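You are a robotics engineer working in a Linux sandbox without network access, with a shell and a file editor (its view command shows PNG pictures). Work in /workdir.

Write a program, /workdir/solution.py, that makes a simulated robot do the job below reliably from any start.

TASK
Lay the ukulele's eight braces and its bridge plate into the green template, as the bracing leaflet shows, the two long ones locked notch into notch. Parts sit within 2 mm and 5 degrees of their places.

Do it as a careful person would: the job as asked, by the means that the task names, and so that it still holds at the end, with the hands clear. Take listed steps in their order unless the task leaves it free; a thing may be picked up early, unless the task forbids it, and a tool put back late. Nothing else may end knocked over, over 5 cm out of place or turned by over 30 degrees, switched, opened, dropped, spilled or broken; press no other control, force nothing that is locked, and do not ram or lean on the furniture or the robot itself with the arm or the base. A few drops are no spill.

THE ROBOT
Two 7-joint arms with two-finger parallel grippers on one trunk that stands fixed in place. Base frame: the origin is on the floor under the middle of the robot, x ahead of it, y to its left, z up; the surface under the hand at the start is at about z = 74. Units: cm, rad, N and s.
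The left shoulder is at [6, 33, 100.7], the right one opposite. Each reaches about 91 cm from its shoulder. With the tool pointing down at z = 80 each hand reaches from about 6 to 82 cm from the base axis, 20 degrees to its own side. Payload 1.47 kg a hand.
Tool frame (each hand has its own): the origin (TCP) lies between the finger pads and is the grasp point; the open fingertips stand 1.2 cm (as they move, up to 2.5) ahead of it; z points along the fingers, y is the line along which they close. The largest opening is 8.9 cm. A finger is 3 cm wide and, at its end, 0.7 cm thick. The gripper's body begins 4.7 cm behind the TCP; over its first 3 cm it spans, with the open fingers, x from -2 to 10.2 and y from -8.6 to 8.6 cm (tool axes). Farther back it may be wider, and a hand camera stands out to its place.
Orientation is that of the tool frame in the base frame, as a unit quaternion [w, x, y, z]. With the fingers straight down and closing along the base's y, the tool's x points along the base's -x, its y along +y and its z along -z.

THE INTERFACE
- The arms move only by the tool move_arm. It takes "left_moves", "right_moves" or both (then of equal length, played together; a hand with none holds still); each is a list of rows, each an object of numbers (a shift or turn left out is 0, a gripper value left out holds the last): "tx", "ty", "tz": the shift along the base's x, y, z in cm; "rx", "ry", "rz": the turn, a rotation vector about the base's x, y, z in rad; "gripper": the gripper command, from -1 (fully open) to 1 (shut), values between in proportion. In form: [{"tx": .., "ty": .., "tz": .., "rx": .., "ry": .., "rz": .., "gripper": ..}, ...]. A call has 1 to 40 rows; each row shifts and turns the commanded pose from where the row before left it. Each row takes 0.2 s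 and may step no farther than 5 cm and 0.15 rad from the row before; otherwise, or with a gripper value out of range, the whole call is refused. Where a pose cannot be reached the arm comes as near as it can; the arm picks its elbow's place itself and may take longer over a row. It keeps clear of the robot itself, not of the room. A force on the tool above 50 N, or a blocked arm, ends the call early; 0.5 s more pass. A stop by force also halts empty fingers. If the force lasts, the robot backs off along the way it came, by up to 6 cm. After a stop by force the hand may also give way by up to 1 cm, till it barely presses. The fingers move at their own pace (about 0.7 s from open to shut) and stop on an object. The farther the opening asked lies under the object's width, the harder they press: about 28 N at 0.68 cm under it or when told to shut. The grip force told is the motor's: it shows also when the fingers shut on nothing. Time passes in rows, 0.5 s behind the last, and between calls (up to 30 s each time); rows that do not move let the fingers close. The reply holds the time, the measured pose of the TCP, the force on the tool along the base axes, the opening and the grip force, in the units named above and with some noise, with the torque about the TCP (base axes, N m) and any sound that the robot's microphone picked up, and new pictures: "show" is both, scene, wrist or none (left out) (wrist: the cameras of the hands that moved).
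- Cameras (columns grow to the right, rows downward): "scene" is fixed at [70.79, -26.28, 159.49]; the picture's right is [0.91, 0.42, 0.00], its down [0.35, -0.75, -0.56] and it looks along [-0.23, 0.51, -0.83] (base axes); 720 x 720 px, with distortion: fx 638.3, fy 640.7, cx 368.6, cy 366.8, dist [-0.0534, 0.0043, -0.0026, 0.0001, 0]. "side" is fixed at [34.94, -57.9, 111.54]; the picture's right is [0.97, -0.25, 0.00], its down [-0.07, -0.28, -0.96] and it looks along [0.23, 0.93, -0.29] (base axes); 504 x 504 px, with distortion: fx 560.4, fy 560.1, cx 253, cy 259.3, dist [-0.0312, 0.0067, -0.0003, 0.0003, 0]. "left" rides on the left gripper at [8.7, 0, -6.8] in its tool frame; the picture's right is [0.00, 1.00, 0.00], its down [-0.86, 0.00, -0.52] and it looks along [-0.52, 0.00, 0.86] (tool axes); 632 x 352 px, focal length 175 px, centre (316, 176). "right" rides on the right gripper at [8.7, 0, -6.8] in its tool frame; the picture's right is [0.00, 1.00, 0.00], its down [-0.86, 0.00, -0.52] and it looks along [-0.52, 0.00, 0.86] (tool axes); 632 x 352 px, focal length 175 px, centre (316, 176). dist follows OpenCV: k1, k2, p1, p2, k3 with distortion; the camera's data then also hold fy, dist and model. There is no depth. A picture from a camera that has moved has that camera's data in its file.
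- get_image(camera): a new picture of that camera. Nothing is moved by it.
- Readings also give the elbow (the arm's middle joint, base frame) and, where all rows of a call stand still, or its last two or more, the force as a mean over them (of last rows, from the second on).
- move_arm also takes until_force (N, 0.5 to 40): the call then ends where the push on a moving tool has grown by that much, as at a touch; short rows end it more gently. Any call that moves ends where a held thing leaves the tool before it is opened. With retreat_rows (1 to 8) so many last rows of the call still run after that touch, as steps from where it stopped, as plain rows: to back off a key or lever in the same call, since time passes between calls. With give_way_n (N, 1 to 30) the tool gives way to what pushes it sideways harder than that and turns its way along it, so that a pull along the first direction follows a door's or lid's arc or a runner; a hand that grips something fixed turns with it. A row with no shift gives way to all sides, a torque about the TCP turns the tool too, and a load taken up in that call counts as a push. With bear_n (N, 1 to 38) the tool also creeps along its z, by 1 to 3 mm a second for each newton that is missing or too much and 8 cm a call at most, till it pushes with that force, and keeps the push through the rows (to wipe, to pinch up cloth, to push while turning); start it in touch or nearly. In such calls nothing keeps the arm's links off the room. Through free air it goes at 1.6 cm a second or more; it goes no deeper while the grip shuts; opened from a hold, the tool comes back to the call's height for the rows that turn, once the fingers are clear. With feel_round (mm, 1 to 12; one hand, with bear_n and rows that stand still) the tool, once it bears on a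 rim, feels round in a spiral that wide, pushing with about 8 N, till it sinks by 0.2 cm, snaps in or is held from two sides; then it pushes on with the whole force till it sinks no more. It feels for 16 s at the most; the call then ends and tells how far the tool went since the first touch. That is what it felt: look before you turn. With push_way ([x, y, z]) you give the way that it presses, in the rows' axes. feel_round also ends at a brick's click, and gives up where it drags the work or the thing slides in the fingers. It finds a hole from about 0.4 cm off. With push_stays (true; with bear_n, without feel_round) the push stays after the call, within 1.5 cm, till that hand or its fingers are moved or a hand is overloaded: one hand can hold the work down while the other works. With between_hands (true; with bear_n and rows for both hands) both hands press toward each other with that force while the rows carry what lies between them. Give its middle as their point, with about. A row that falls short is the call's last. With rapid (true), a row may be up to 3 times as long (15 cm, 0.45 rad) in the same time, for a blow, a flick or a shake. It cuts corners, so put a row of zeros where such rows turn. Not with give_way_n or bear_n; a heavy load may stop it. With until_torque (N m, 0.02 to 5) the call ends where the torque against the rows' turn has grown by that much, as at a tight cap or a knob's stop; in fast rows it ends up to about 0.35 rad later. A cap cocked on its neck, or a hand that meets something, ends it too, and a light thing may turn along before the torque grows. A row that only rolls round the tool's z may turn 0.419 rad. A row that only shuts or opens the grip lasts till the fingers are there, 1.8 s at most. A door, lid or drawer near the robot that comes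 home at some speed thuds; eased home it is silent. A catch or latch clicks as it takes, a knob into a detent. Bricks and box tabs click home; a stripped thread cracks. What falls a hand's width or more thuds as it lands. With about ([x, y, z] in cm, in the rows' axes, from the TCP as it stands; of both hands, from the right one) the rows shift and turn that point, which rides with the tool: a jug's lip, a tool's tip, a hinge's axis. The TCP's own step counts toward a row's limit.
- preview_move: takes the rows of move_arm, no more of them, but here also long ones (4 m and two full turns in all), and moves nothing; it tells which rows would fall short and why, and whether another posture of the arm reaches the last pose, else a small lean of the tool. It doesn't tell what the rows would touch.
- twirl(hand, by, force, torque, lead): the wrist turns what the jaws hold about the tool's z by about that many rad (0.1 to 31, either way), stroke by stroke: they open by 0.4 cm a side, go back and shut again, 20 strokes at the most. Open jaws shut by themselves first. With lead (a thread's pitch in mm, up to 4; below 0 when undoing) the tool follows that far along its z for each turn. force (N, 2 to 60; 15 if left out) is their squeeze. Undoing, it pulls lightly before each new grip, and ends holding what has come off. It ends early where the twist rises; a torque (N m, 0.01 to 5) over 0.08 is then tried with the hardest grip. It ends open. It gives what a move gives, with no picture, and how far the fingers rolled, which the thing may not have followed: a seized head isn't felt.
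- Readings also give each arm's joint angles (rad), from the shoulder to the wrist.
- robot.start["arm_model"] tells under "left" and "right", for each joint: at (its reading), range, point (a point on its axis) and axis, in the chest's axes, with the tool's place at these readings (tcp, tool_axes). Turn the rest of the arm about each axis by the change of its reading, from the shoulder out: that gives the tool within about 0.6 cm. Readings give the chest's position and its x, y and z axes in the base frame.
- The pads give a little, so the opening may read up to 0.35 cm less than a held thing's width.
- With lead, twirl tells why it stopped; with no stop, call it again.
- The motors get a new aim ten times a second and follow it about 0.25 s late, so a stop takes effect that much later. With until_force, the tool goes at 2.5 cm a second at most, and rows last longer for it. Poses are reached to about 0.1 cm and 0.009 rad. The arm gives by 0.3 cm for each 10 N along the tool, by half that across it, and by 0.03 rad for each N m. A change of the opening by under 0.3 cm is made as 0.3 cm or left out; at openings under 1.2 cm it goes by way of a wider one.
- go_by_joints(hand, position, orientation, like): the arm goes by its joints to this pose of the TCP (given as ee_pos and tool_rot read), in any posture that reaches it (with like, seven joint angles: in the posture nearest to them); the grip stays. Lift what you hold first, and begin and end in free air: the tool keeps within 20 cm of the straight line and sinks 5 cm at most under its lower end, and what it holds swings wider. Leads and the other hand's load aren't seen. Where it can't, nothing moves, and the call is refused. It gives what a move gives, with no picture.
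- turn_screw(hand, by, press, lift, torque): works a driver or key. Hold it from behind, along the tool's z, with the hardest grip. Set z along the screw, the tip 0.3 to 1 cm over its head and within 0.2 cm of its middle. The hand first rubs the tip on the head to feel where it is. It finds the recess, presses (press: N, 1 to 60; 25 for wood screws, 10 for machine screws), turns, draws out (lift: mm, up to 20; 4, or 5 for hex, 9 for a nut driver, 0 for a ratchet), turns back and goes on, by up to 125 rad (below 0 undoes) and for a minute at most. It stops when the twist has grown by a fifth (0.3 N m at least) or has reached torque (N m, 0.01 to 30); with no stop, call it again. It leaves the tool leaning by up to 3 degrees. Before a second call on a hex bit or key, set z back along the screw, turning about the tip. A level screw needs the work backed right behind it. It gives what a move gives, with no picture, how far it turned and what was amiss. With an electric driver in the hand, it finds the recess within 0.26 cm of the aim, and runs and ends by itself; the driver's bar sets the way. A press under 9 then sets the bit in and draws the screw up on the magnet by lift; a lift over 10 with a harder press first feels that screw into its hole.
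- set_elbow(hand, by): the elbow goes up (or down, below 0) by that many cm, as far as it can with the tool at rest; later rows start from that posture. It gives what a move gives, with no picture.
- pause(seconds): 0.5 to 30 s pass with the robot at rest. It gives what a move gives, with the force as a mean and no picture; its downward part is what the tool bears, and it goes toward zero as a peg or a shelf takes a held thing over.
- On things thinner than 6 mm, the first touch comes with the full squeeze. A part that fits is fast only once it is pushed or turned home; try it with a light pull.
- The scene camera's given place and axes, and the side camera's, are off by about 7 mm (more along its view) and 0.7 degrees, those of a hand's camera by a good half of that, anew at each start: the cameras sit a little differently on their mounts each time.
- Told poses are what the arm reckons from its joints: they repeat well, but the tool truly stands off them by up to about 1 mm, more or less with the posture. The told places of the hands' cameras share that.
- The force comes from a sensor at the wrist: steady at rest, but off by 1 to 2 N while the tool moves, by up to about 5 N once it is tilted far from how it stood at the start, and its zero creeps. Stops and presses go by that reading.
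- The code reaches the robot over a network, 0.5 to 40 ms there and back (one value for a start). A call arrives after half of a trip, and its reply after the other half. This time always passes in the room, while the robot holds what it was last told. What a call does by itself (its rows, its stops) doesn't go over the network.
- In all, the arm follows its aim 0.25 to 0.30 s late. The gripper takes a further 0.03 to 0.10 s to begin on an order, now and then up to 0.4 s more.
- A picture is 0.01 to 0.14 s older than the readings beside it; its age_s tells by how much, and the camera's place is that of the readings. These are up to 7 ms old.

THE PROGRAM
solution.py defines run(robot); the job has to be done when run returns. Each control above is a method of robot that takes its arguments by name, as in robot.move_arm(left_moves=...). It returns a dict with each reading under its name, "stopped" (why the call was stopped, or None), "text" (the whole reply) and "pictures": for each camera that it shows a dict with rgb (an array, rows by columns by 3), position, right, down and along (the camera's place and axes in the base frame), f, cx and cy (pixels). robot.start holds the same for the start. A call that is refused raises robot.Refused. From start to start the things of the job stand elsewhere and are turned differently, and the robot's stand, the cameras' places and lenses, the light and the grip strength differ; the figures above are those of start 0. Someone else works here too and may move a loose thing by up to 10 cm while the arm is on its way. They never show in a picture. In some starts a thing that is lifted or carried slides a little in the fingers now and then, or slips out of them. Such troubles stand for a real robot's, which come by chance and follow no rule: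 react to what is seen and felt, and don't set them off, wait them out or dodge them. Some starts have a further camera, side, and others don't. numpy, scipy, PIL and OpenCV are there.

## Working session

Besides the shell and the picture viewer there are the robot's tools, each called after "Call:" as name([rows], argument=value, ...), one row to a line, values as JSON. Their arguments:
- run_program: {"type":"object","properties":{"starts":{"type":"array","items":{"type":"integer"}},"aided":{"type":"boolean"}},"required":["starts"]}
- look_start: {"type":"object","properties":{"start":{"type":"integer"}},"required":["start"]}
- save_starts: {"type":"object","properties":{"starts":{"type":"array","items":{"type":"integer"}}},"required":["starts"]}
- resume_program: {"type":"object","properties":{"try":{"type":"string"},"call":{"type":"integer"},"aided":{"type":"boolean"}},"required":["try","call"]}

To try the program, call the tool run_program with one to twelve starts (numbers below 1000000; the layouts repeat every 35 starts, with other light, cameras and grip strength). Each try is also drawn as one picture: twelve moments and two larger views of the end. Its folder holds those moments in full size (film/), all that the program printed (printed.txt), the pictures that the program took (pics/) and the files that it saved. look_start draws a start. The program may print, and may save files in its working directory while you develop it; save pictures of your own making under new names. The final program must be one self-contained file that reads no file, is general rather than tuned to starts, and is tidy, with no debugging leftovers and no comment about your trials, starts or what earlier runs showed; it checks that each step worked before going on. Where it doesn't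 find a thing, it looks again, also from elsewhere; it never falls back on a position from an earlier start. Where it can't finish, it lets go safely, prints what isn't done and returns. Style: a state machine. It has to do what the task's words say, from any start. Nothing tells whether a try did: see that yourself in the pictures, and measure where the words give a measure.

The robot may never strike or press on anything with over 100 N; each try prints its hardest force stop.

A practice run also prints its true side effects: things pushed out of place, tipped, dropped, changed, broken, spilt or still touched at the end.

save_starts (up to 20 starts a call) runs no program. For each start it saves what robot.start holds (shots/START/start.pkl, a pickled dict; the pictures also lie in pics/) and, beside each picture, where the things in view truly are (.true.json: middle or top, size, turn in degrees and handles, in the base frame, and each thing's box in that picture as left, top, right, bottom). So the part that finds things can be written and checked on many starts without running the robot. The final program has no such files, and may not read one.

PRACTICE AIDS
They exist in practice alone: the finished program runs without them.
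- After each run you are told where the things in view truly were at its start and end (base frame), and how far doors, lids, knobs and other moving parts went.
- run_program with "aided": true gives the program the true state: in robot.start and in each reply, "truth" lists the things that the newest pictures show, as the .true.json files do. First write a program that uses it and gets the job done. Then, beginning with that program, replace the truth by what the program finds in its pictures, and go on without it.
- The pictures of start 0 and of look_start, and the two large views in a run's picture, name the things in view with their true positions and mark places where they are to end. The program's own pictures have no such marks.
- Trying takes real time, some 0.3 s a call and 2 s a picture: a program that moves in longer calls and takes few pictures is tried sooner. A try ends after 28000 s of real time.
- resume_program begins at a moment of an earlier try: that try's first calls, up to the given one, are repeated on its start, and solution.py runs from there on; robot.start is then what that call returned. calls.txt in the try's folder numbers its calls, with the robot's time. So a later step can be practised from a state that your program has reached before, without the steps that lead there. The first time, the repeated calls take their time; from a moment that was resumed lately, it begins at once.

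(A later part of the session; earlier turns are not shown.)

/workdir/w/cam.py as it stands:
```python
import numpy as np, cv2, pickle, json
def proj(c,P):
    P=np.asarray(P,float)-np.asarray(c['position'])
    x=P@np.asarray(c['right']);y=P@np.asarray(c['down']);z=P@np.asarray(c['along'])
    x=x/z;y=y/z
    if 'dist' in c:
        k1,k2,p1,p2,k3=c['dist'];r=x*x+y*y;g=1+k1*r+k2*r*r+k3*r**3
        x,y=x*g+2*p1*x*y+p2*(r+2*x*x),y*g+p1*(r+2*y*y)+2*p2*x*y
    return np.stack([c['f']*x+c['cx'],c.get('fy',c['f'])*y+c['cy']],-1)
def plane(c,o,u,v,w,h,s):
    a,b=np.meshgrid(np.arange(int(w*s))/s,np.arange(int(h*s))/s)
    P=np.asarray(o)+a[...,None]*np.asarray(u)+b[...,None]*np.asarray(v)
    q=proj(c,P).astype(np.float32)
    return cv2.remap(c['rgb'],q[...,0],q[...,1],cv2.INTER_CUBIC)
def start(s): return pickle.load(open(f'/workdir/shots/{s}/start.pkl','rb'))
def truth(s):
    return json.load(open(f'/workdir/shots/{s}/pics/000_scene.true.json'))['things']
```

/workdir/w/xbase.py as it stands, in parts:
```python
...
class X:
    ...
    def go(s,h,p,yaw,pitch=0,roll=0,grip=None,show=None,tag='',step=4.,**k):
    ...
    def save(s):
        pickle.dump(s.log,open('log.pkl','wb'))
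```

View /workdir/w/a.png

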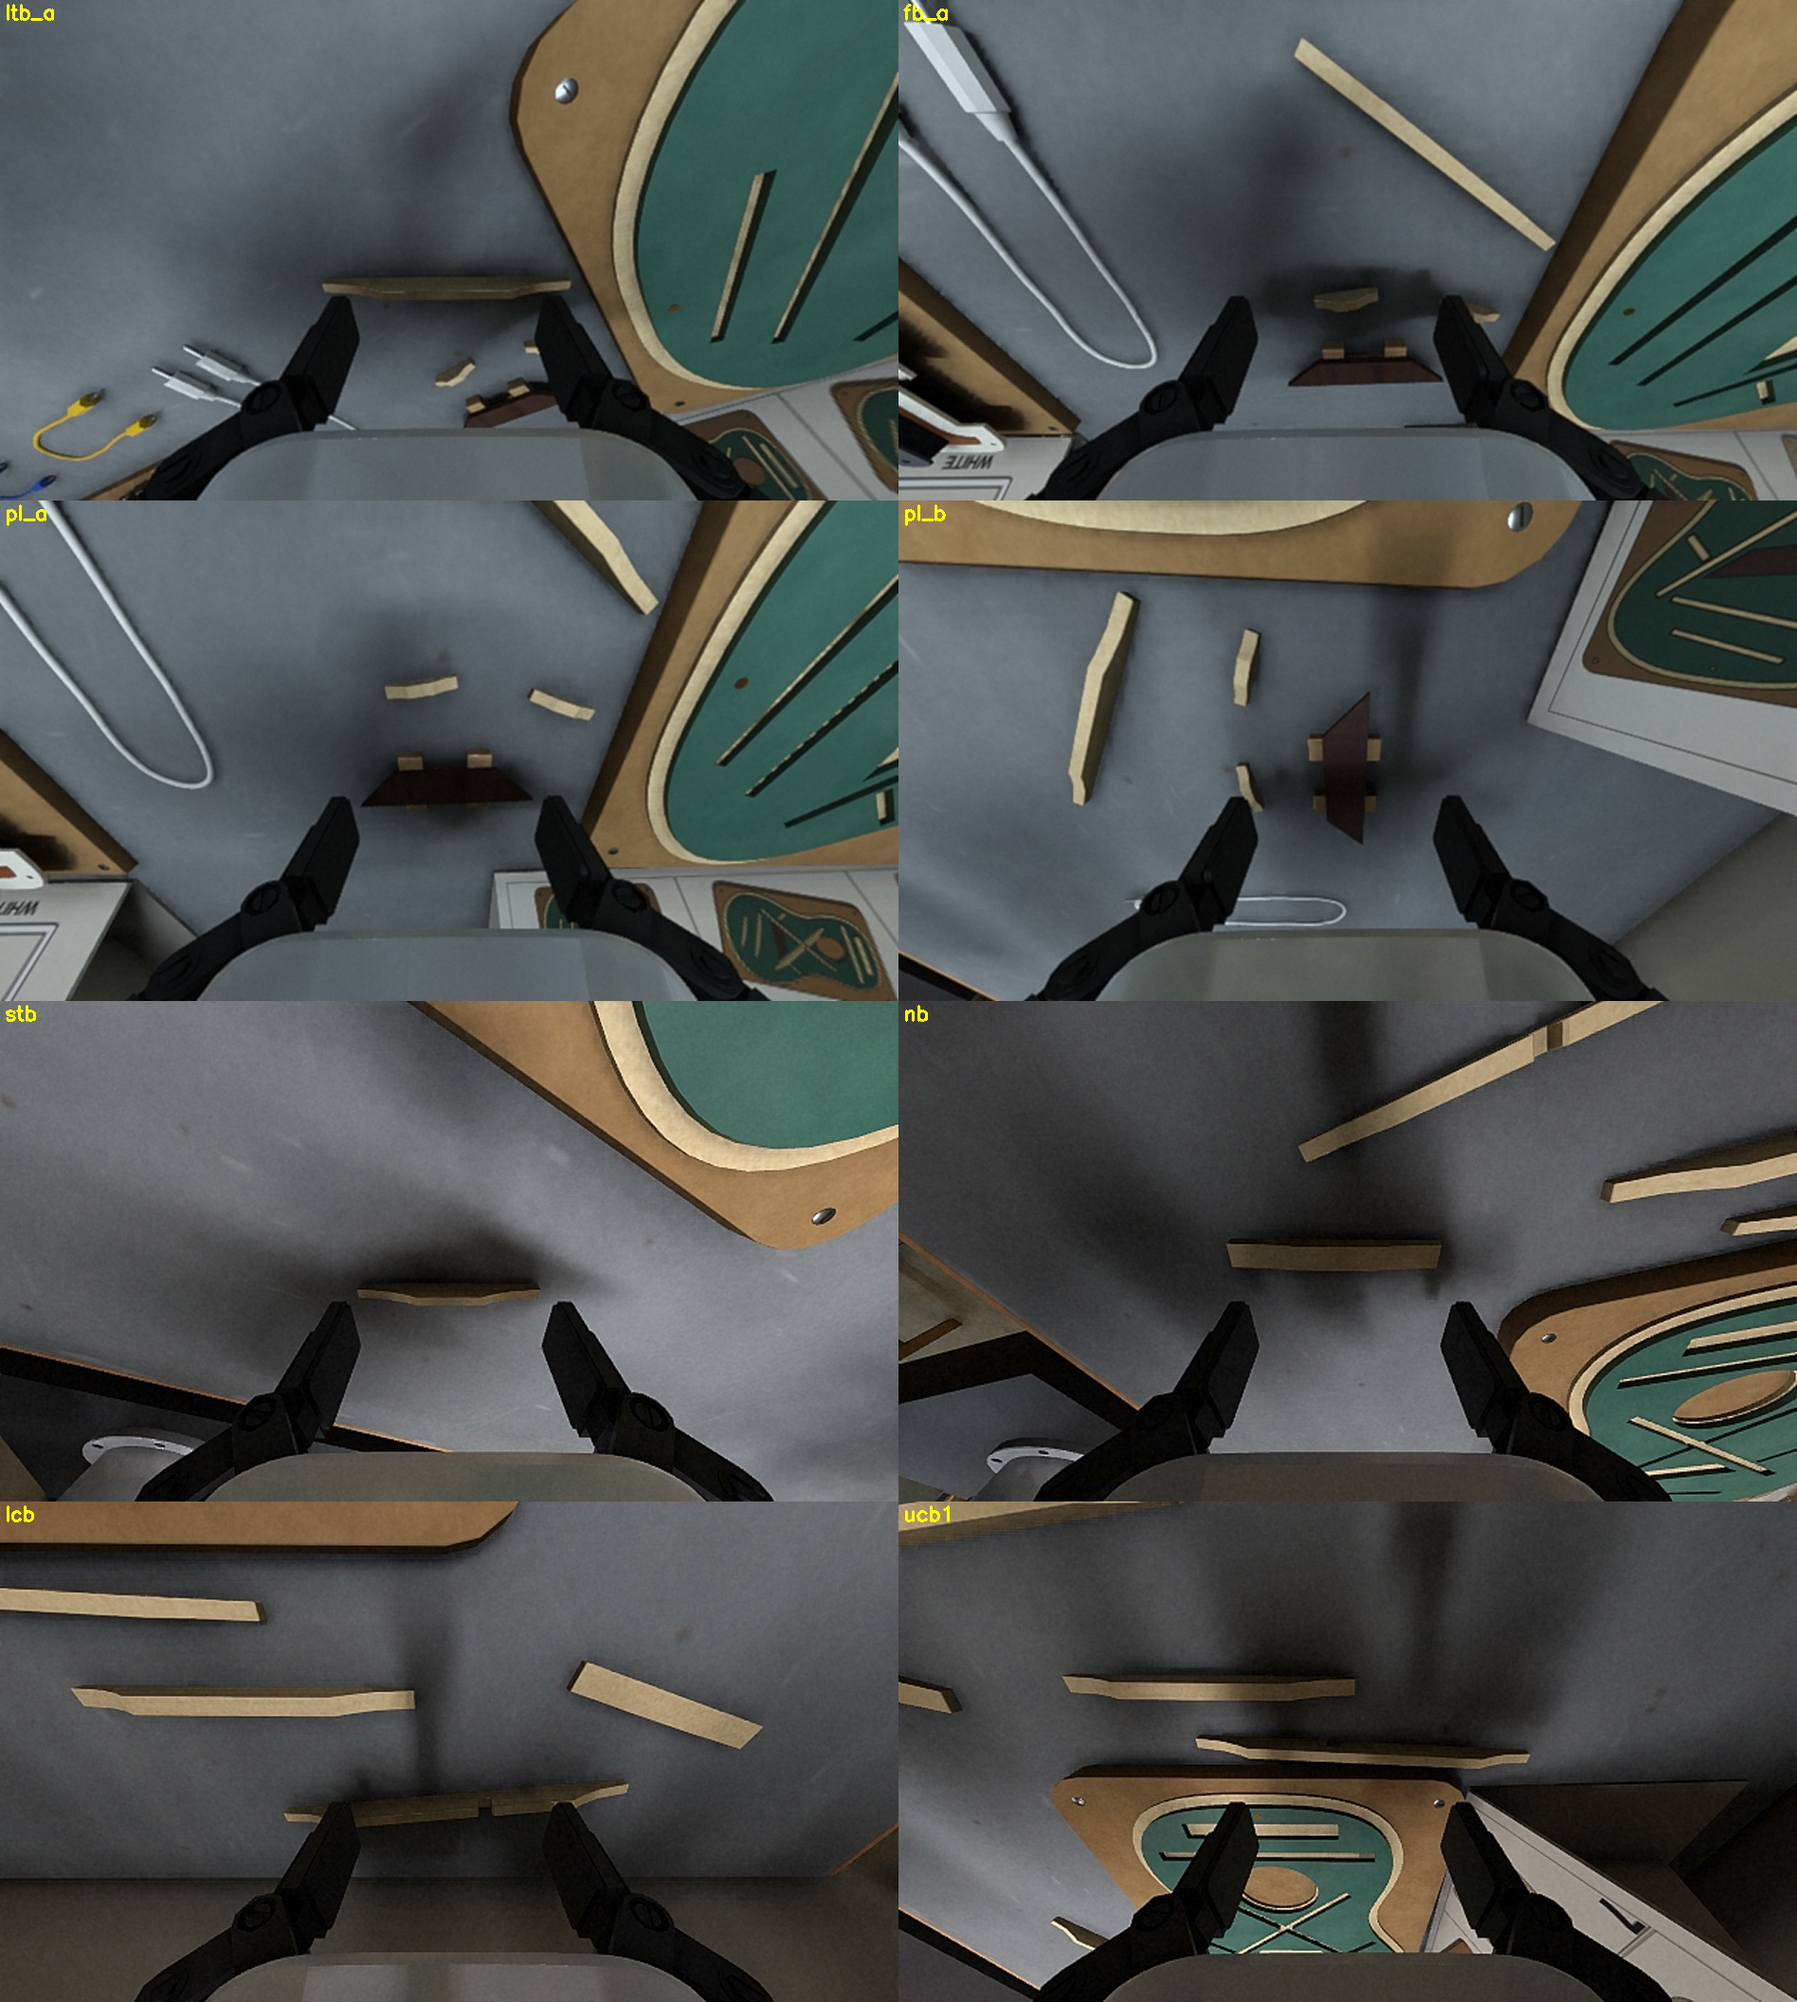

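View /workdir/w/b.png

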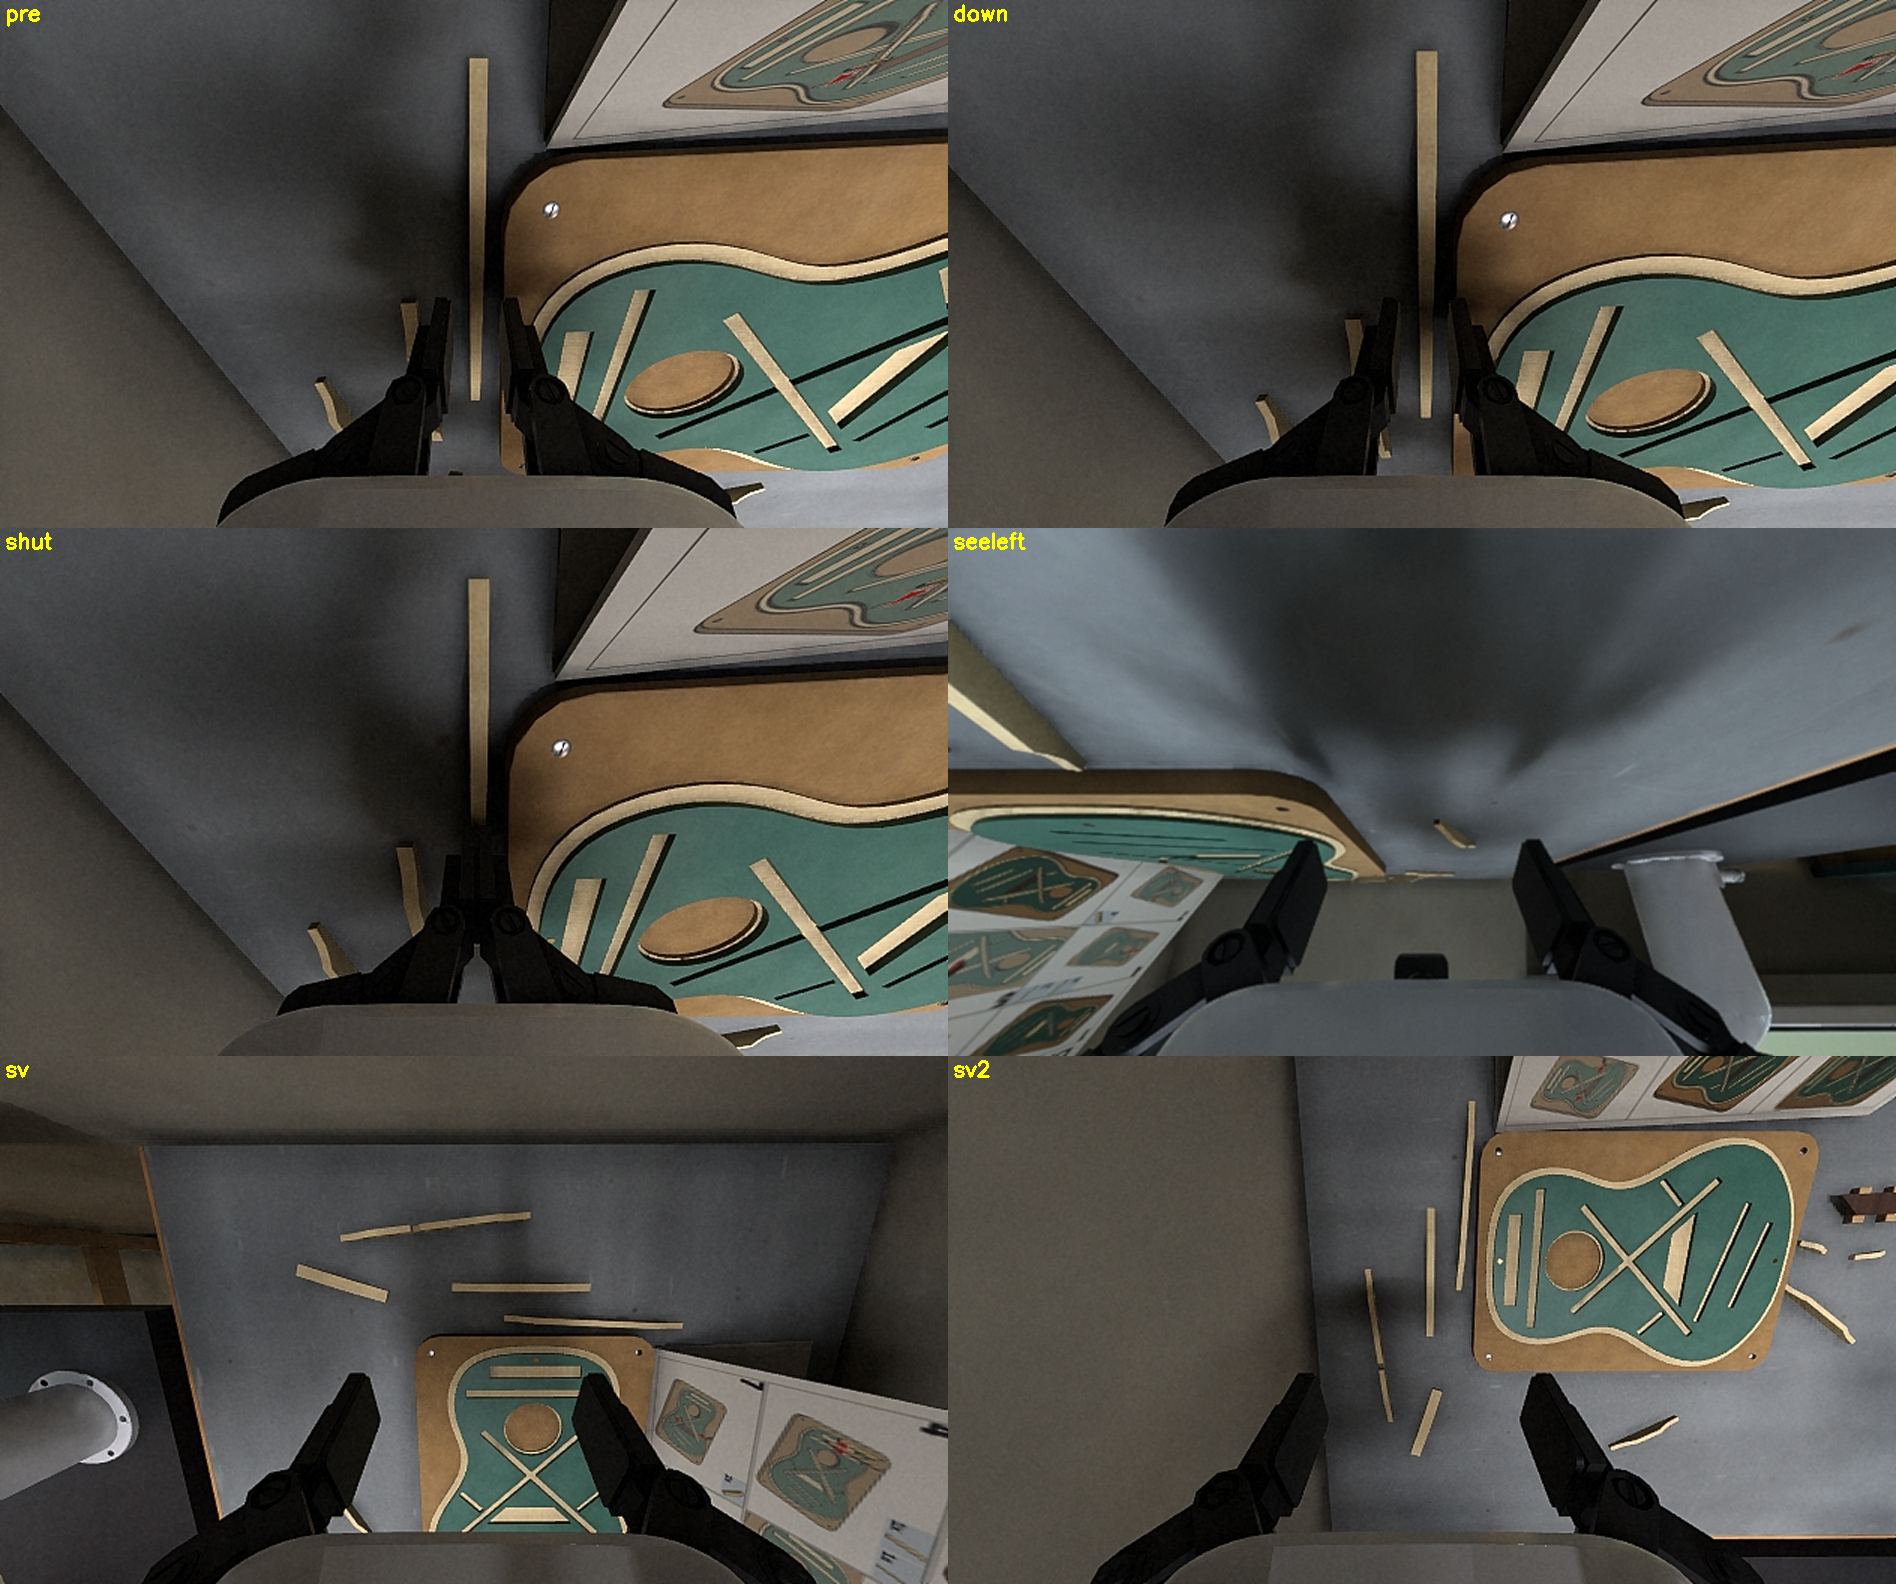

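View /workdir/w/c.png

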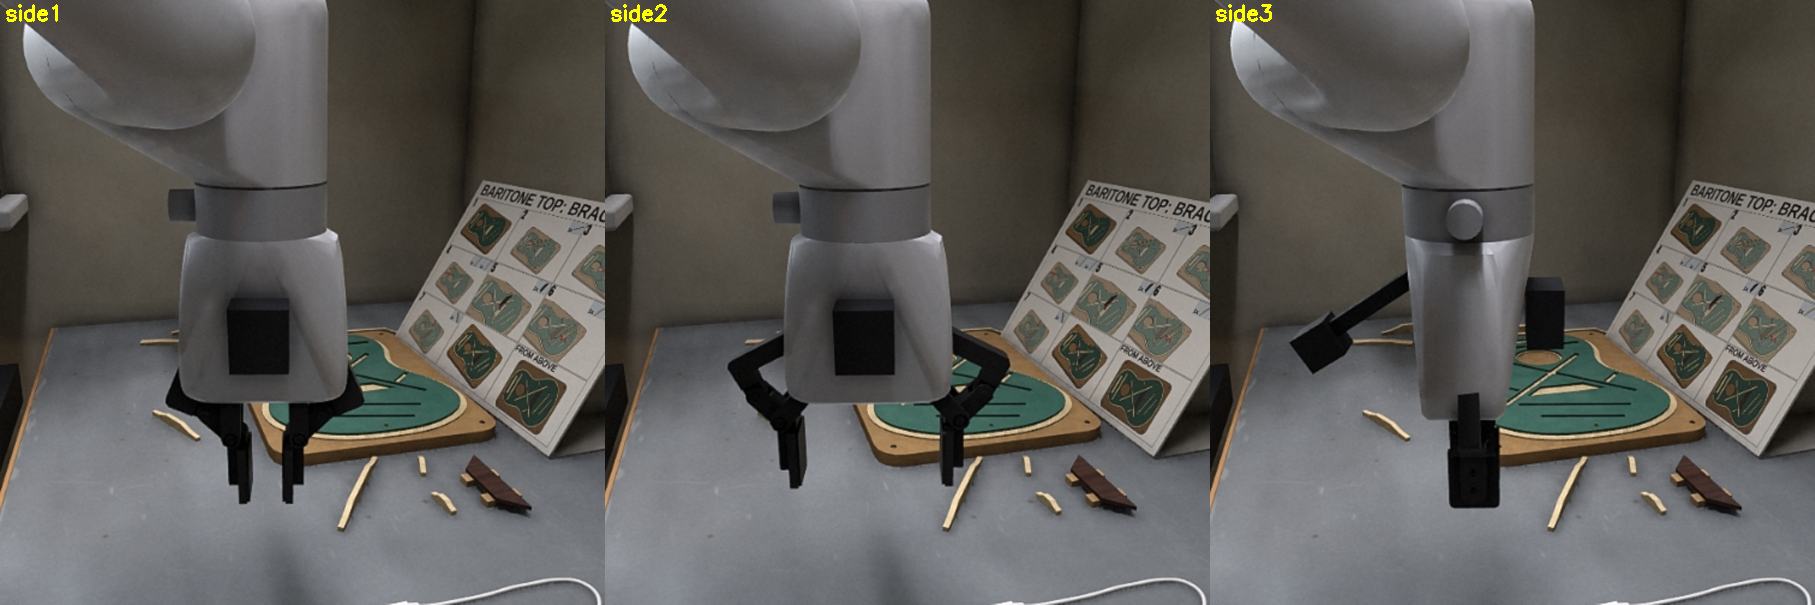

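```bash
cd /workdir; cat w/xbase.py > solution.py; cat >> solution.py <<'E'
def run(robot):
    x=X(robot)
    try:
        L='left'
        x.go(L,[62,28,84],-135,tag='a')
        out=[]
        rng=np.random.default_rng(0)
        def step(ds,tag):
            l=robot.move_arm(left_moves=[dict(zip(['tx','ty','tz','rx','ry','rz'],map(float,d))) for d in ds])
            out.append((tag,np.sum(ds,0),l['left_ee_pos'],l['left_tool_rot'],l['left_joint angles']))
        for k in range(14): step([[0,.02,0,0,0,0]],'y')
        for k in range(14): step([[0,-.02,0,0,0,0]],'y')
        for k in range(12): step([[0,0,0,0,0,.002]],'r')
        for k in range(12): step([[0,0,0,0,0,-.002]],'r')
        for s in (.13,.25,.53):
            for k in range(5): step([[0,s,0,0,0,0]],'Y')
            for k in range(5): step([[0,-s,0,0,0,0]],'Y')
        for s in (.012,.023,.051):
            for k in range(5): step([[0,0,0,0,0,s]],'R')
            for k in range(5): step([[0,0,0,0,0,-s]],'R')
        for k in range(14): step([[0,0,.5,0,0,0],[0,.02,-.5,0,0,0]],'zy')
        for k in range(14): step([[0,0,0,.03,0,0],[0,0,0,-.03,0,0],[0,0,0,0,0,.002]],'xr')
        for k in range(6): step([[0,0,0,0,0,0]],'0')
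        pickle.dump(out,open('steps.pkl','wb'))
    finally:
        x.save()
E
python3 - <<'E'
import sys; sys.path.insert(0,'/workdir/w')
from cam import *
from scipy.spatial.transform import Rotation as Rot
np.set_printoptions(precision=3,suppress=True)
for s in range(0,35,4):
    d=start(s)
    for h in ('left','right'):
        c=d['pictures'][h];q=d[h+'_tool_rot'];R=Rot.from_quat(q[1:]+q[:1]).as_matrix()
        print(s,h,c['f'],c['rgb'].shape,R.T@(c['position']-d[h+'_ee_pos']),R.T@c['along'],'dist' in c)
log=dict(pickle.load(open('/workdir/runs/005_start0/log.pkl','rb')))
c=log['sv']['pictures']['left']
for px in [(98,58),(590,58),(140,310),(560,200)]:
    r=c['right']*(px[0]-316)/175+c['down']*(px[1]-176)/175+c['along']; print(c['position']+r*(74-c['position'][2])/r[2])
E
```

```text
0 left 175.0 (352, 632, 3) [ 8.72 -0.03 -6.78] [-0.516 -0.001  0.857] False
0 right 175.0 (352, 632, 3) [ 8.693 -0.121 -6.722] [-0.516  0.001  0.857] False
4 left 175.0 (352, 632, 3) [ 8.68 -0.01 -6.73] [-0.518 -0.     0.856] False
4 right 175.0 (352, 632, 3) [ 8.5    0.037 -6.74 ] [-0.517 -0.001  0.856] False
8 left 175.0 (352, 632, 3) [ 8.583 -0.019 -6.784] [-0.516  0.001  0.857] False
8 right 175.0 (352, 632, 3) [ 8.51 -0.01 -6.71] [-0.517  0.     0.856] False
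12 left 175.0 (352, 632, 3) [ 8.64 -0.06 -6.78] [-0.518  0.001  0.855] False
12 right 175.0 (352, 632, 3) [ 8.52 -0.01 -6.73] [-0.517  0.002  0.856] False
16 left 175.0 (352, 632, 3) [ 8.73 -0.07 -6.8 ] [-0.517  0.001  0.856] False
16 right 175.0 (352, 632, 3) [ 8.633 -0.14  -6.723] [-0.517  0.001  0.856] False
20 left 175.0 (352, 632, 3) [ 8.62  -0.053 -6.8  ] [-0.517 -0.     0.856] False
20 right 175.0 (352, 632, 3) [ 8.51 -0.02 -6.7 ] [-0.517 -0.001  0.856] False
24 left 175.0 (352, 632, 3) [ 8.69 -0.02 -6.79] [-0.518 -0.     0.855] False
24 right 175.0 (352, 632, 3) [ 8.72  -0.139 -6.71 ] [-0.519 -0.001  0.855] False
28 left 175.0 (352, 632, 3) [ 8.65   0.057 -6.77 ] [-0.516 -0.001  0.857] False
28 right 175.0 (352, 632, 3) [ 8.754  0.116 -6.753] [-0.516 -0.     0.857] False
32 left 175.0 (352, 632, 3) [ 8.6   -0.027 -6.79 ] [-0.518  0.001  0.855] False
32 right 175.0 (352, 632, 3) [ 8.52   0.027 -6.71 ] [-0.518  0.001  0.856] False
[20.78  63.837 74.   ]
[97.37  63.289 74.   ]
[18.052 16.604 74.   ]
[98.702 40.271 74.   ]
```

Call:
run_program(starts=[0], aided=true)

```text
start 0: the program ran to its end; ended at 122 s after 147 calls; force stops 0; side effects: none; picture: runs/006_start0/film.png
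truly, at the start (base frame, cm): lower cross brace middle [50.7, 55.6, 74.7], turned 7.0 degrees; upper cross brace middle [69.0, 45.0, 74.7], turned -3.0 degrees; transverse bar middle [60.4, 49.0, 74.8], turned 0.0 degrees; neck brace middle [40.0, 49.5, 74.4], turned -17.0 degrees; long tone bar middle [55.4, -1.1, 74.6], turned -124.0 degrees; short tone bar middle [38.3, 18.7, 74.6], turned 118.0 degrees; finger brace middle [62.7, -5.4, 74.5], turned 99.0 degrees; finger brace middle [63.7, 1.9, 74.5], turned 72.0 degrees; bridge plate middle [68.6, -4.2, 75.0], turned 2.0 degrees; white plug middle [52.0, -18.4, 74.5], turned 90.0 degrees; white plug middle [52.0, -22.6, 74.5], turned 90.0 degrees; plate rest middle [68.6, -4.2, 74.4], turned -88.0 degrees; white lead middle [62.0, -20.4, 74.2]; yellow plug middle [48.9, -31.9, 74.5], turned 0.0 degrees; yellow plug middle [53.1, -31.9, 74.5], turned 0.0 degrees
truly, at the end (base frame, cm): lower cross brace middle [50.7, 55.6, 74.7], turned 7.0 degrees; upper cross brace middle [69.0, 45.0, 74.7], turned -3.0 degrees; transverse bar middle [60.4, 49.0, 74.8], turned 0.0 degrees; neck brace middle [40.0, 49.5, 74.4], turned -17.0 degrees; long tone bar middle [55.4, -1.1, 74.6], turned -124.0 degrees; short tone bar middle [38.3, 18.7, 74.6], turned 118.0 degrees; finger brace middle [62.7, -5.4, 74.5], turned 99.0 degrees; finger brace middle [63.7, 1.9, 74.5], turned 72.0 degrees; bridge plate middle [68.6, -4.2, 75.0], turned 2.0 degrees; bracing leaflet middle [86.8, 21.2, 87.3], turned -88.0 degrees; white plug middle [52.0, -18.4, 74.5], turned 90.0 degrees; plate rest middle [68.6, -4.2, 74.4], turned -88.0 degrees; white plug middle [52.0, -22.6, 74.5], turned 90.0 degrees; white lead middle [62.0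, -20.4, 74.2]; yellow plug middle [48.9, -31.9, 74.5], turned 0.0 degrees; yellow plug middle [53.1, -31.9, 74.5], turned 0.0 degrees
a 4.2 [62.04, 27.97, 83.95] [ 0.04 -0.03 -0.05] [-0.002 -0.001  0.   ] [-0.1, 0.3, 0.4] 8.88 [-0.41, 0.524, 0.572, 1.81, -0.346, 0.911, 1.103] [24.11, 37.8, 123.9]
```

```bash
cd /workdir; python3 - <<'E'
import sys; sys.path.insert(0,'/workdir/w')
from cam import *
from scipy.spatial.transform import Rotation as Rot
np.set_printoptions(precision=3,suppress=True,linewidth=220)
for run in ('004','005'):
  o=[]
  for t,d in pickle.load(open(f'runs/{run}_start0/log.pkl','rb')):
    for h,c in d['pictures'].items():
        if h in('left','right'):
            q=d[h+'_tool_rot'];R=Rot.from_quat(q[1:]+q[:1]).as_matrix()
            o.append(np.r_[h=='left',R.T@(c['position']-d[h+'_ee_pos']),R.T@c['along']])
  o=np.array(o)
  for h in (0,1):
      if (o[:,0]==h).any(): print(h,o[o[:,0]==h].mean(0).round(4).tolist(),o[o[:,0]==h].std(0))
out=pickle.load(open('runs/006_start0/steps.pkl','rb'))
cum=np.zeros(6);p0=np.array([62.04,27.97,83.95]);R0=None;last=None
res={}
for tag,d,p,q,j in out:
    cum+=d;R=Rot.from_quat(q[1:]+q[:1])
    if R0 is None:R0=R
    rv=(R*R0.inv()).as_rotvec()
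    res.setdefault(tag,[]).append(np.r_[cum[1],(np.array(p)-p0-cum[:3]),cum[5]*1e3,(rv-cum[3:])*1e3])
for t,v in res.items():
    v=np.array(v);print(t)
    for n,row in zip(['cmd y','ex','ey','ez','cmd r','erx','ery','erz'],v.T):
        print('  ',n.ljust(6),' '.join('%4d'%round(a*(100 if n in('cmd y','ex','ey','ez') else 1)) for a in row))
E
```

```text
0 [0.0, 8.8221, -0.0108, -6.7903, -0.5168, 0.0018, 0.8561] [0. 0. 0. 0. 0. 0. 0.]
1 [1.0, 8.6361, 0.0033, -6.7934, -0.5173, 0.0005, 0.8558] [0.    0.043 0.041 0.015 0.001 0.001 0.001]
0 [0.0, 8.6571, 0.0017, -6.7202, -0.5171, 0.0001, 0.8559] [0.    0.095 0.143 0.034 0.001 0.001 0.001]
1 [1.0, 8.6307, 0.0104, -6.7926, -0.5177, 0.0004, 0.8556] [0.    0.041 0.043 0.017 0.001 0.001 0.001]
y
   cmd y     2    4    6    8   10   12   14   16   18   20   22   24   26   28   26   24   22   20   18   16   14   12   10    8    6    4    2    0
   ex       -1   -1   -1    4    3    3    3    3    3   -2   -2   -2   -2   -2   -2   -2   -2   -2   -2    2    1    1    1    1    1   -4   -3   -3
   ey       -7   -9  -11    0   -3   -5   -7   -9  -11   -1   -4   -6   -8  -10   -8   -6   -4   -2    0   -8   -5   -3   -1    1    3   -8   -5   -3
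   ez        3    3    3    3    2    2    2    2    2    4    5    4    4    4    4    4    4    4    4    7    6    6    6    6    6    3    4    3
   cmd r     0    0    0    0    0    0    0    0    0    0    0    0    0    0    0    0    0    0    0    0    0    0    0    0    0    0    0    0
   erx       0    0    0    0    0    0    0    0    0    0    0    0    0    0    0    0    0    0    0    0    0    0    0    0    0    0    0    0
   ery       0    0    0    0    0    0    0    0    0    0    0    0    0    0    0    0    0    0    0    0    0    0    0    0    0    0    0    0
   erz       0    0    0    0    0    0    0    0    0    0    0    0    0    0    0    0    0    0    0    0    0    0    0    0    0    0    0    0
r
   cmd y     0    0    0    0    0    0    0    0    0    0    0    0    0    0    0    0    0    0    0    0    0    0    0    0
   ex       -3   -3   -3   -4   -3   -3   -3   -3   -3   -3   -3   -3   -3   -3   -3   -3   -3   -3   -3   -3   -3   -3   -3   -3
   ey       -3   -3   -3   -4   -3   -3   -3   -3   -4   -3   -3   -3   -3   -3   -3   -3   -3   -3   -3   -3   -3   -2   -3   -3
   ez        3    3    3    3    4    3    3    3    3    4    3    3    3    4    4    4    4    4    3    4    4    4    3    4
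   cmd r     2    4    6    8   10   12   14   16   18   20   22   24   22   20   18   16   14   12   10    8    6    4    2    0
   erx       0    0    0    0    0    0    0    0    0    0    0    0    0    0    0    0    0    0    0    0    0    0    0    0
   ery       0    0    0    0    0    0    0    0    0    0    0    0    0    0    0    0    0    0    0    0    0    0    0    0
   erz      -2   -4   -6    1   -1   -3   -5   -7    0    0   -2   -4   -2    0    2    4    6   -3   -1    1    3   -4   -2    0
Y
   cmd y    13   26   39   52   65   52   39   26   13    0   25   50   75  100  125  100   75   50   25    0   53  106  159  212  265  212  159  106   53    0
   ex        3   -3    1    1    5    0    6   -1    3   -1   -2   -1    0    2    1   -2    2    1   -1   -3    0    1    4    2    2   -2   -1    3   -2   -3
   ey       -1   -6   -4   -9   -6   -9   -4   -6   -2   -3   -3   -3   -6   -4   -5   -3   -3   -5   -5   -4   -6  -11   -4   -7   -4   -4    0   -4   -1   -7
   ez        4    2    4    2    6    4    5    4    2    6    2    5    4    1    1    0    0    1    0    1    3    0    0    0   -1   -1   -1   -1    2   -1
   cmd r     0    0    0    0    0    0    0    0    0    0    0    0    0    0    0    0    0    0    0    0    0    0    0    0    0    0    0    0    0    0
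   erx       0    0    0    0    0    0    0    0    1    0    0    0    0    0    0    1    0    1    0    0    0    0    0    0    0    1    0    0    1    0
   ery       0    0    0    0    0    0    0    0   -2    0    0    0    0    0    0   -2    0   -2    0    0    0    0    0    0    0   -2    0    0   -2    0
   erz       0    0    0    0    0    0    0    0    0    0    0    0    0    0    0    0    0    0    0    0    0    0    0    0    0    0    0    0    0    0
R
   cmd y     0    0    0    0    0    0    0    0    0    0    0    0    0    0    0    0    0    0    0    0    0    0    0    0    0    0    0    0    0    0
   ex       -4   -3   -3   -4   -4   -3   -3   -3   -3   -3   -3   -4   -4   -4   -5   -5   -4   -4   -4   -4   -5   -5    0    0   -2   -3   -2   -2   -1   -1
   ey       -8   -8   -8   -9   -9   -8   -7   -7   -6   -6   -7   -8   -8   -7   -7   -8   -8   -7   -7   -6   -8   -3  -13   -4   -3   -6   -5   -4   -4   -3
   ez        0    1    1    1    1    3    2    2    1    2    1    1    1    1    0    1    0    0    0    0   -2   -4   -4   -5   -1   -2   -1   -1    0    0
   cmd r    12   24   36   48   60   48   36   24   12    0   23   46   69   92  115   92   69   46   23    0   51  102  153  204  255  204  153  102   51    0
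   erx       0    1    1    1    1    1    1    1    1    1    1    1    1    1    0    1    1    1    1    1    0    0    0    0    0    2    2    0    0    3
   ery       0   -2   -2   -2   -2   -2   -2   -2   -2   -2   -2   -2   -2   -2    0   -2   -2   -2   -2   -2    0    0    0    0    1    1    1    0    0   -1
   erz      -1   -6   -3   -2   -5   -2    2    0    3    0   -6   -5   -5   -2   -3    2    1    0   -1    0   -1    1   -4   -2   -3    3   -1    3   -3    0
zy
   cmd y     2    4    6    8   10   12   14   16   18   20   22   24   26   28
   ex        3    3    2    0   -2    3   -1    2    1   -2   -1   -5    4    2
   ey       -4   -5   -5   -5   -7  -13   -7  -10   -3   -6  -10   -1   -7   -1
   ez       -3    0    2    1    8   -2   -1    1   -1   -3    1    0    3   -2
   cmd r     0    0    0    0    0    0    0    0    0    0    0    0    0    0
   erx       2    3    3    3    3    3    2    3    3    3    3    2    3    3
   ery       1   -1   -1   -1   -1   -1    1   -1   -1   -1   -1    1   -1   -1
   erz       0    0    0    0    0    0    0    0    0    0    0    0    0    0
xr
   cmd y    28   28   28   28   28   28   28   28   28   28   28   28   28   28
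   ex        6   -1   -3    2   -1    3    5    1    3    1   -1    4    4   -4
   ey        1   -8   -3   -1   -5   -2   -6   -2   -4    0    1    2   -4   -1
   ez       -1    0    0    2   -3   -2   -2   -4   -1    1   -5   -1   -1   -5
   cmd r     2    4    6    8   10   12   14   16   18   20   22   24   26   28
   erx       6    7    7    4    2    2    4    9    4    4    4    6    9    8
   ery       2   -6   -1    0    1    1    2   -1    2    2    2    2   -1    1
   erz      -2   -1   -2   -4    1   -3   -1   -3   -5   -7    0   -2   -4   -6
0
   cmd y    28   28   28   28   28   28
   ex       -3   -3   -3   -3   -3   -3
   ey        0    0    0    0    0    0
   ez       -4   -4   -4   -4   -4   -4
   cmd r    28   28   28   28   28   28
   erx       8    8    8    8    8    8
   ery       1    1    1    1    1    1
   erz      -4   -4   -4   -4   -4   -4
```

```bash
cd /workdir; cat > w/he.py <<'E'
import sys; sys.path.insert(0,'/workdir/w')
from cam import *
from scipy.spatial.transform import Rotation as Rot
from scipy.optimize import least_squares
np.set_printoptions(precision=4,suppress=True,linewidth=220)
log=dict(pickle.load(open('runs/004_start0/log.pkl','rb')))
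L=[log[k] for k in log if k[0]=='c' and k[1:].isdigit()]
m,cams,_=pickle.load(open('w/ba.pkl','rb'))
T=np.array([61.92,25.6,76.26])
def orth(R):
    u,s,v=np.linalg.svd(R);return u@v
for mode in (0,1):
    def he(x,i):
        c=L[i]['pictures']['left'];R=orth(np.stack([c['right'],c['down'],c['along']],1))
        C=c['position'] if mode==0 else np.array(L[i]['left_ee_pos'])+R@np.array([0,-3.875,-10.28])
        C2=C+R@x[:3];R2=R@Rot.from_rotvec(x[3:6]).as_matrix()
        RT=Rot.from_rotvec(x[9:12]).as_matrix()
        return np.r_[C2-(T+x[6:9]+RT@cams[i][0]),Rot.from_matrix(R2@(RT@cams[i][1]).T).as_rotvec()*20]
    s=least_squares(lambda x:np.concatenate([he(x,i) for i in range(len(L))]),np.zeros(12))
    print(mode,s.x,s.fun.reshape(-1,6).std(0))
for run in('004','005'):
  for t,d in pickle.load(open(f'runs/{run}_start0/log.pkl','rb')):
    for h,c in d['pictures'].items():
        if h in('left','right'):
            R=orth(np.stack([c['right'],c['down'],c['along']],1))
            print(h,t,c['position']-d[h+'_ee_pos']-R@np.array([0,-3.875,-10.28]),d[h+'_ee_pos'],np.degrees(np.arctan2(-c['right'][0],c['right'][1])).round())
E
python3 w/he.py | head -40
```

```text
0 [-0.1548 -0.0361 -0.4489  0.0034  0.0018  0.0014 -0.0183  0.047   0.1162 -0.0008  0.0014 -0.0036] [0.0294 0.036  0.0376 0.0251 0.0161 0.0376]
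1 [-0.1449 -0.0297 -0.4979  0.0034  0.0021  0.0009  0.0461  0.0692  0.1624 -0.0009  0.0014 -0.003 ] [0.0292 0.0446 0.0366 0.0251 0.0158 0.0376]
left c0 [-0.0719  0.0171 -0.0062] [61.94, 23.94, 91.9] -45.0
left c1 [-0.0567  0.0009  0.014 ] [64.04, 20.01, 83.98] -45.0
left c2 [-0.0268  0.0015 -0.0091] [62.03, 20.03, 84.08] -90.0
left c3 [-0.0508  0.0104  0.0241] [61.95, 30.01, 82.91] -90.0
left c4 [-0.0586 -0.0181  0.0319] [62.01, 11.97, 83.03] -90.0
left c5 [-0.0361 -0.0385 -0.0036] [59.98, 28.1, 92.05] -90.0
left c6 [-0.0537 -0.0269  0.0251] [58.05, 23.9, 83.97] -135.0
left c7 [-0.0289 -0.0415  0.0132] [58.03, 24.01, 84.02] -180.0
left c8 [-0.0446 -0.0383  0.0176] [55.92, 35.05, 82.08] -180.0
left c9 [-0.0692 -0.0044 -0.0036] [55.94, 13.91, 81.94] 180.0
left c10 [-0.0464 -0.0153 -0.0137] [58.06, 24.05, 90.14] -180.0
left c11 [-0.07   -0.057  -0.0128] [57.99, 27.96, 83.94] 135.0
left c12 [-0.0862 -0.0578 -0.0132] [61.99, 28.04, 83.96] 90.0
left c13 [-0.0701 -0.052  -0.008 ] [62.01, 40.0, 82.93] 90.0
left c14 [-0.0614 -0.0296 -0.0259] [62.0, 27.97, 92.12] 90.0
left c15 [-0.1027 -0.0432 -0.0398] [64.03, 27.94, 84.03] 45.0
right seeleft [-0.0669 -0.1499 -0.1011] [39.97, -13.85, 89.01] 69.0
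right ltb_a [-0.0795 -0.1373 -0.0869] [55.35, -1.13, 77.94] -34.0
right fb_a [-0.0994 -0.1465 -0.0771] [62.08, -5.47, 77.46] -0.0
right pl_a [-0.1002 -0.1576 -0.1063] [67.99, -4.2, 78.99] 0.0
right pl_b [-0.0725 -0.1296 -0.0854] [68.59, -4.2, 78.97] -88.0
right pl_c [-0.0395 -0.1552 -0.0604] [62.03, -4.21, 80.98] 180.0
right ltb_b [-0.084  -0.1712 -0.1087] [54.97, -0.89, 80.0] 146.0
right fb_b [-0.0486 -0.1621 -0.0873] [58.02, -5.09, 77.97] -180.0
left stb [-0.0294 -0.0572 -0.019 ] [38.39, 18.65, 78.04] -152.0
left stb2 [-0.1031 -0.0114 -0.0286] [38.25, 18.66, 78.01] 28.0
left nb [-0.0696 -0.0101  0.0217] [40.02, 47.01, 77.91] -107.0
left nb2 [-0.046  -0.0611 -0.0087] [39.91, 49.52, 77.92] 73.0
left lcb [-0.0902 -0.0575  0.0151] [50.71, 54.0, 78.94] 90.0
left tb [-0.0589 -0.066  -0.013 ] [60.35, 48.98, 79.98] 90.0
left ucb0 [-0.0701 -0.055  -0.0318] [68.01, 44.02, 81.02] 90.0
left ucb1 [-0.0618 -0.0298 -0.0058] [67.98, 43.99, 80.94] -90.0
left ucb2 [-0.044  -0.0142 -0.0182] [68.0, 40.97, 84.02] -90.0
left tb2 [-0.0797 -0.0133 -0.0186] [58.95, 46.02, 80.08] -90.0
left sv [-0.0736 -0.0212  0.006 ] [55.01, 44.99, 94.92] -90.0
left sv2 [-0.0382 -0.0542  0.0224] [55.11, 50.03, 98.04] 180.0
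left pre [-0.0351 -0.0798  0.0233] [69.04, 44.92, 79.44] 177.0
left down [-0.0483 -0.0471  0.0395] [69.03, 45.0, 78.13] 177.0
```

```bash
cd /workdir; cat > w/a.py <<'E'
import sys; sys.path.insert(0,'w')
from cam import *
ims=[]
for s in [3,9,17,13,28,30,11,4,26,19,6,33]:
    c=start(s)['pictures']['left']
    im=plane(c,[100,75,74],[0,-1,0],[-1,0,0],50,70,8).copy()
    im=np.clip(im*1.4,0,255).astype(np.uint8)
    for y in range(30,75,5):
        cv2.line(im,((75-y)*8,0),((75-y)*8,15),(255,255,0));cv2.line(im,((75-y)*8,500),((75-y)*8,560),(255,255,0)); cv2.putText(im,str(y),((75-y)*8-10,495),0,.4,(255,255,0))
    cv2.putText(im,str(s),(5,40),0,.8,(255,255,0),2)
    ims.append(im)
cv2.imwrite('w/a.png',np.vstack([np.hstack(ims[i:i+4]) for i in (0,4,8)])[:,:,::-1])
E
python3 w/a.py
```

```text
(no output)
```

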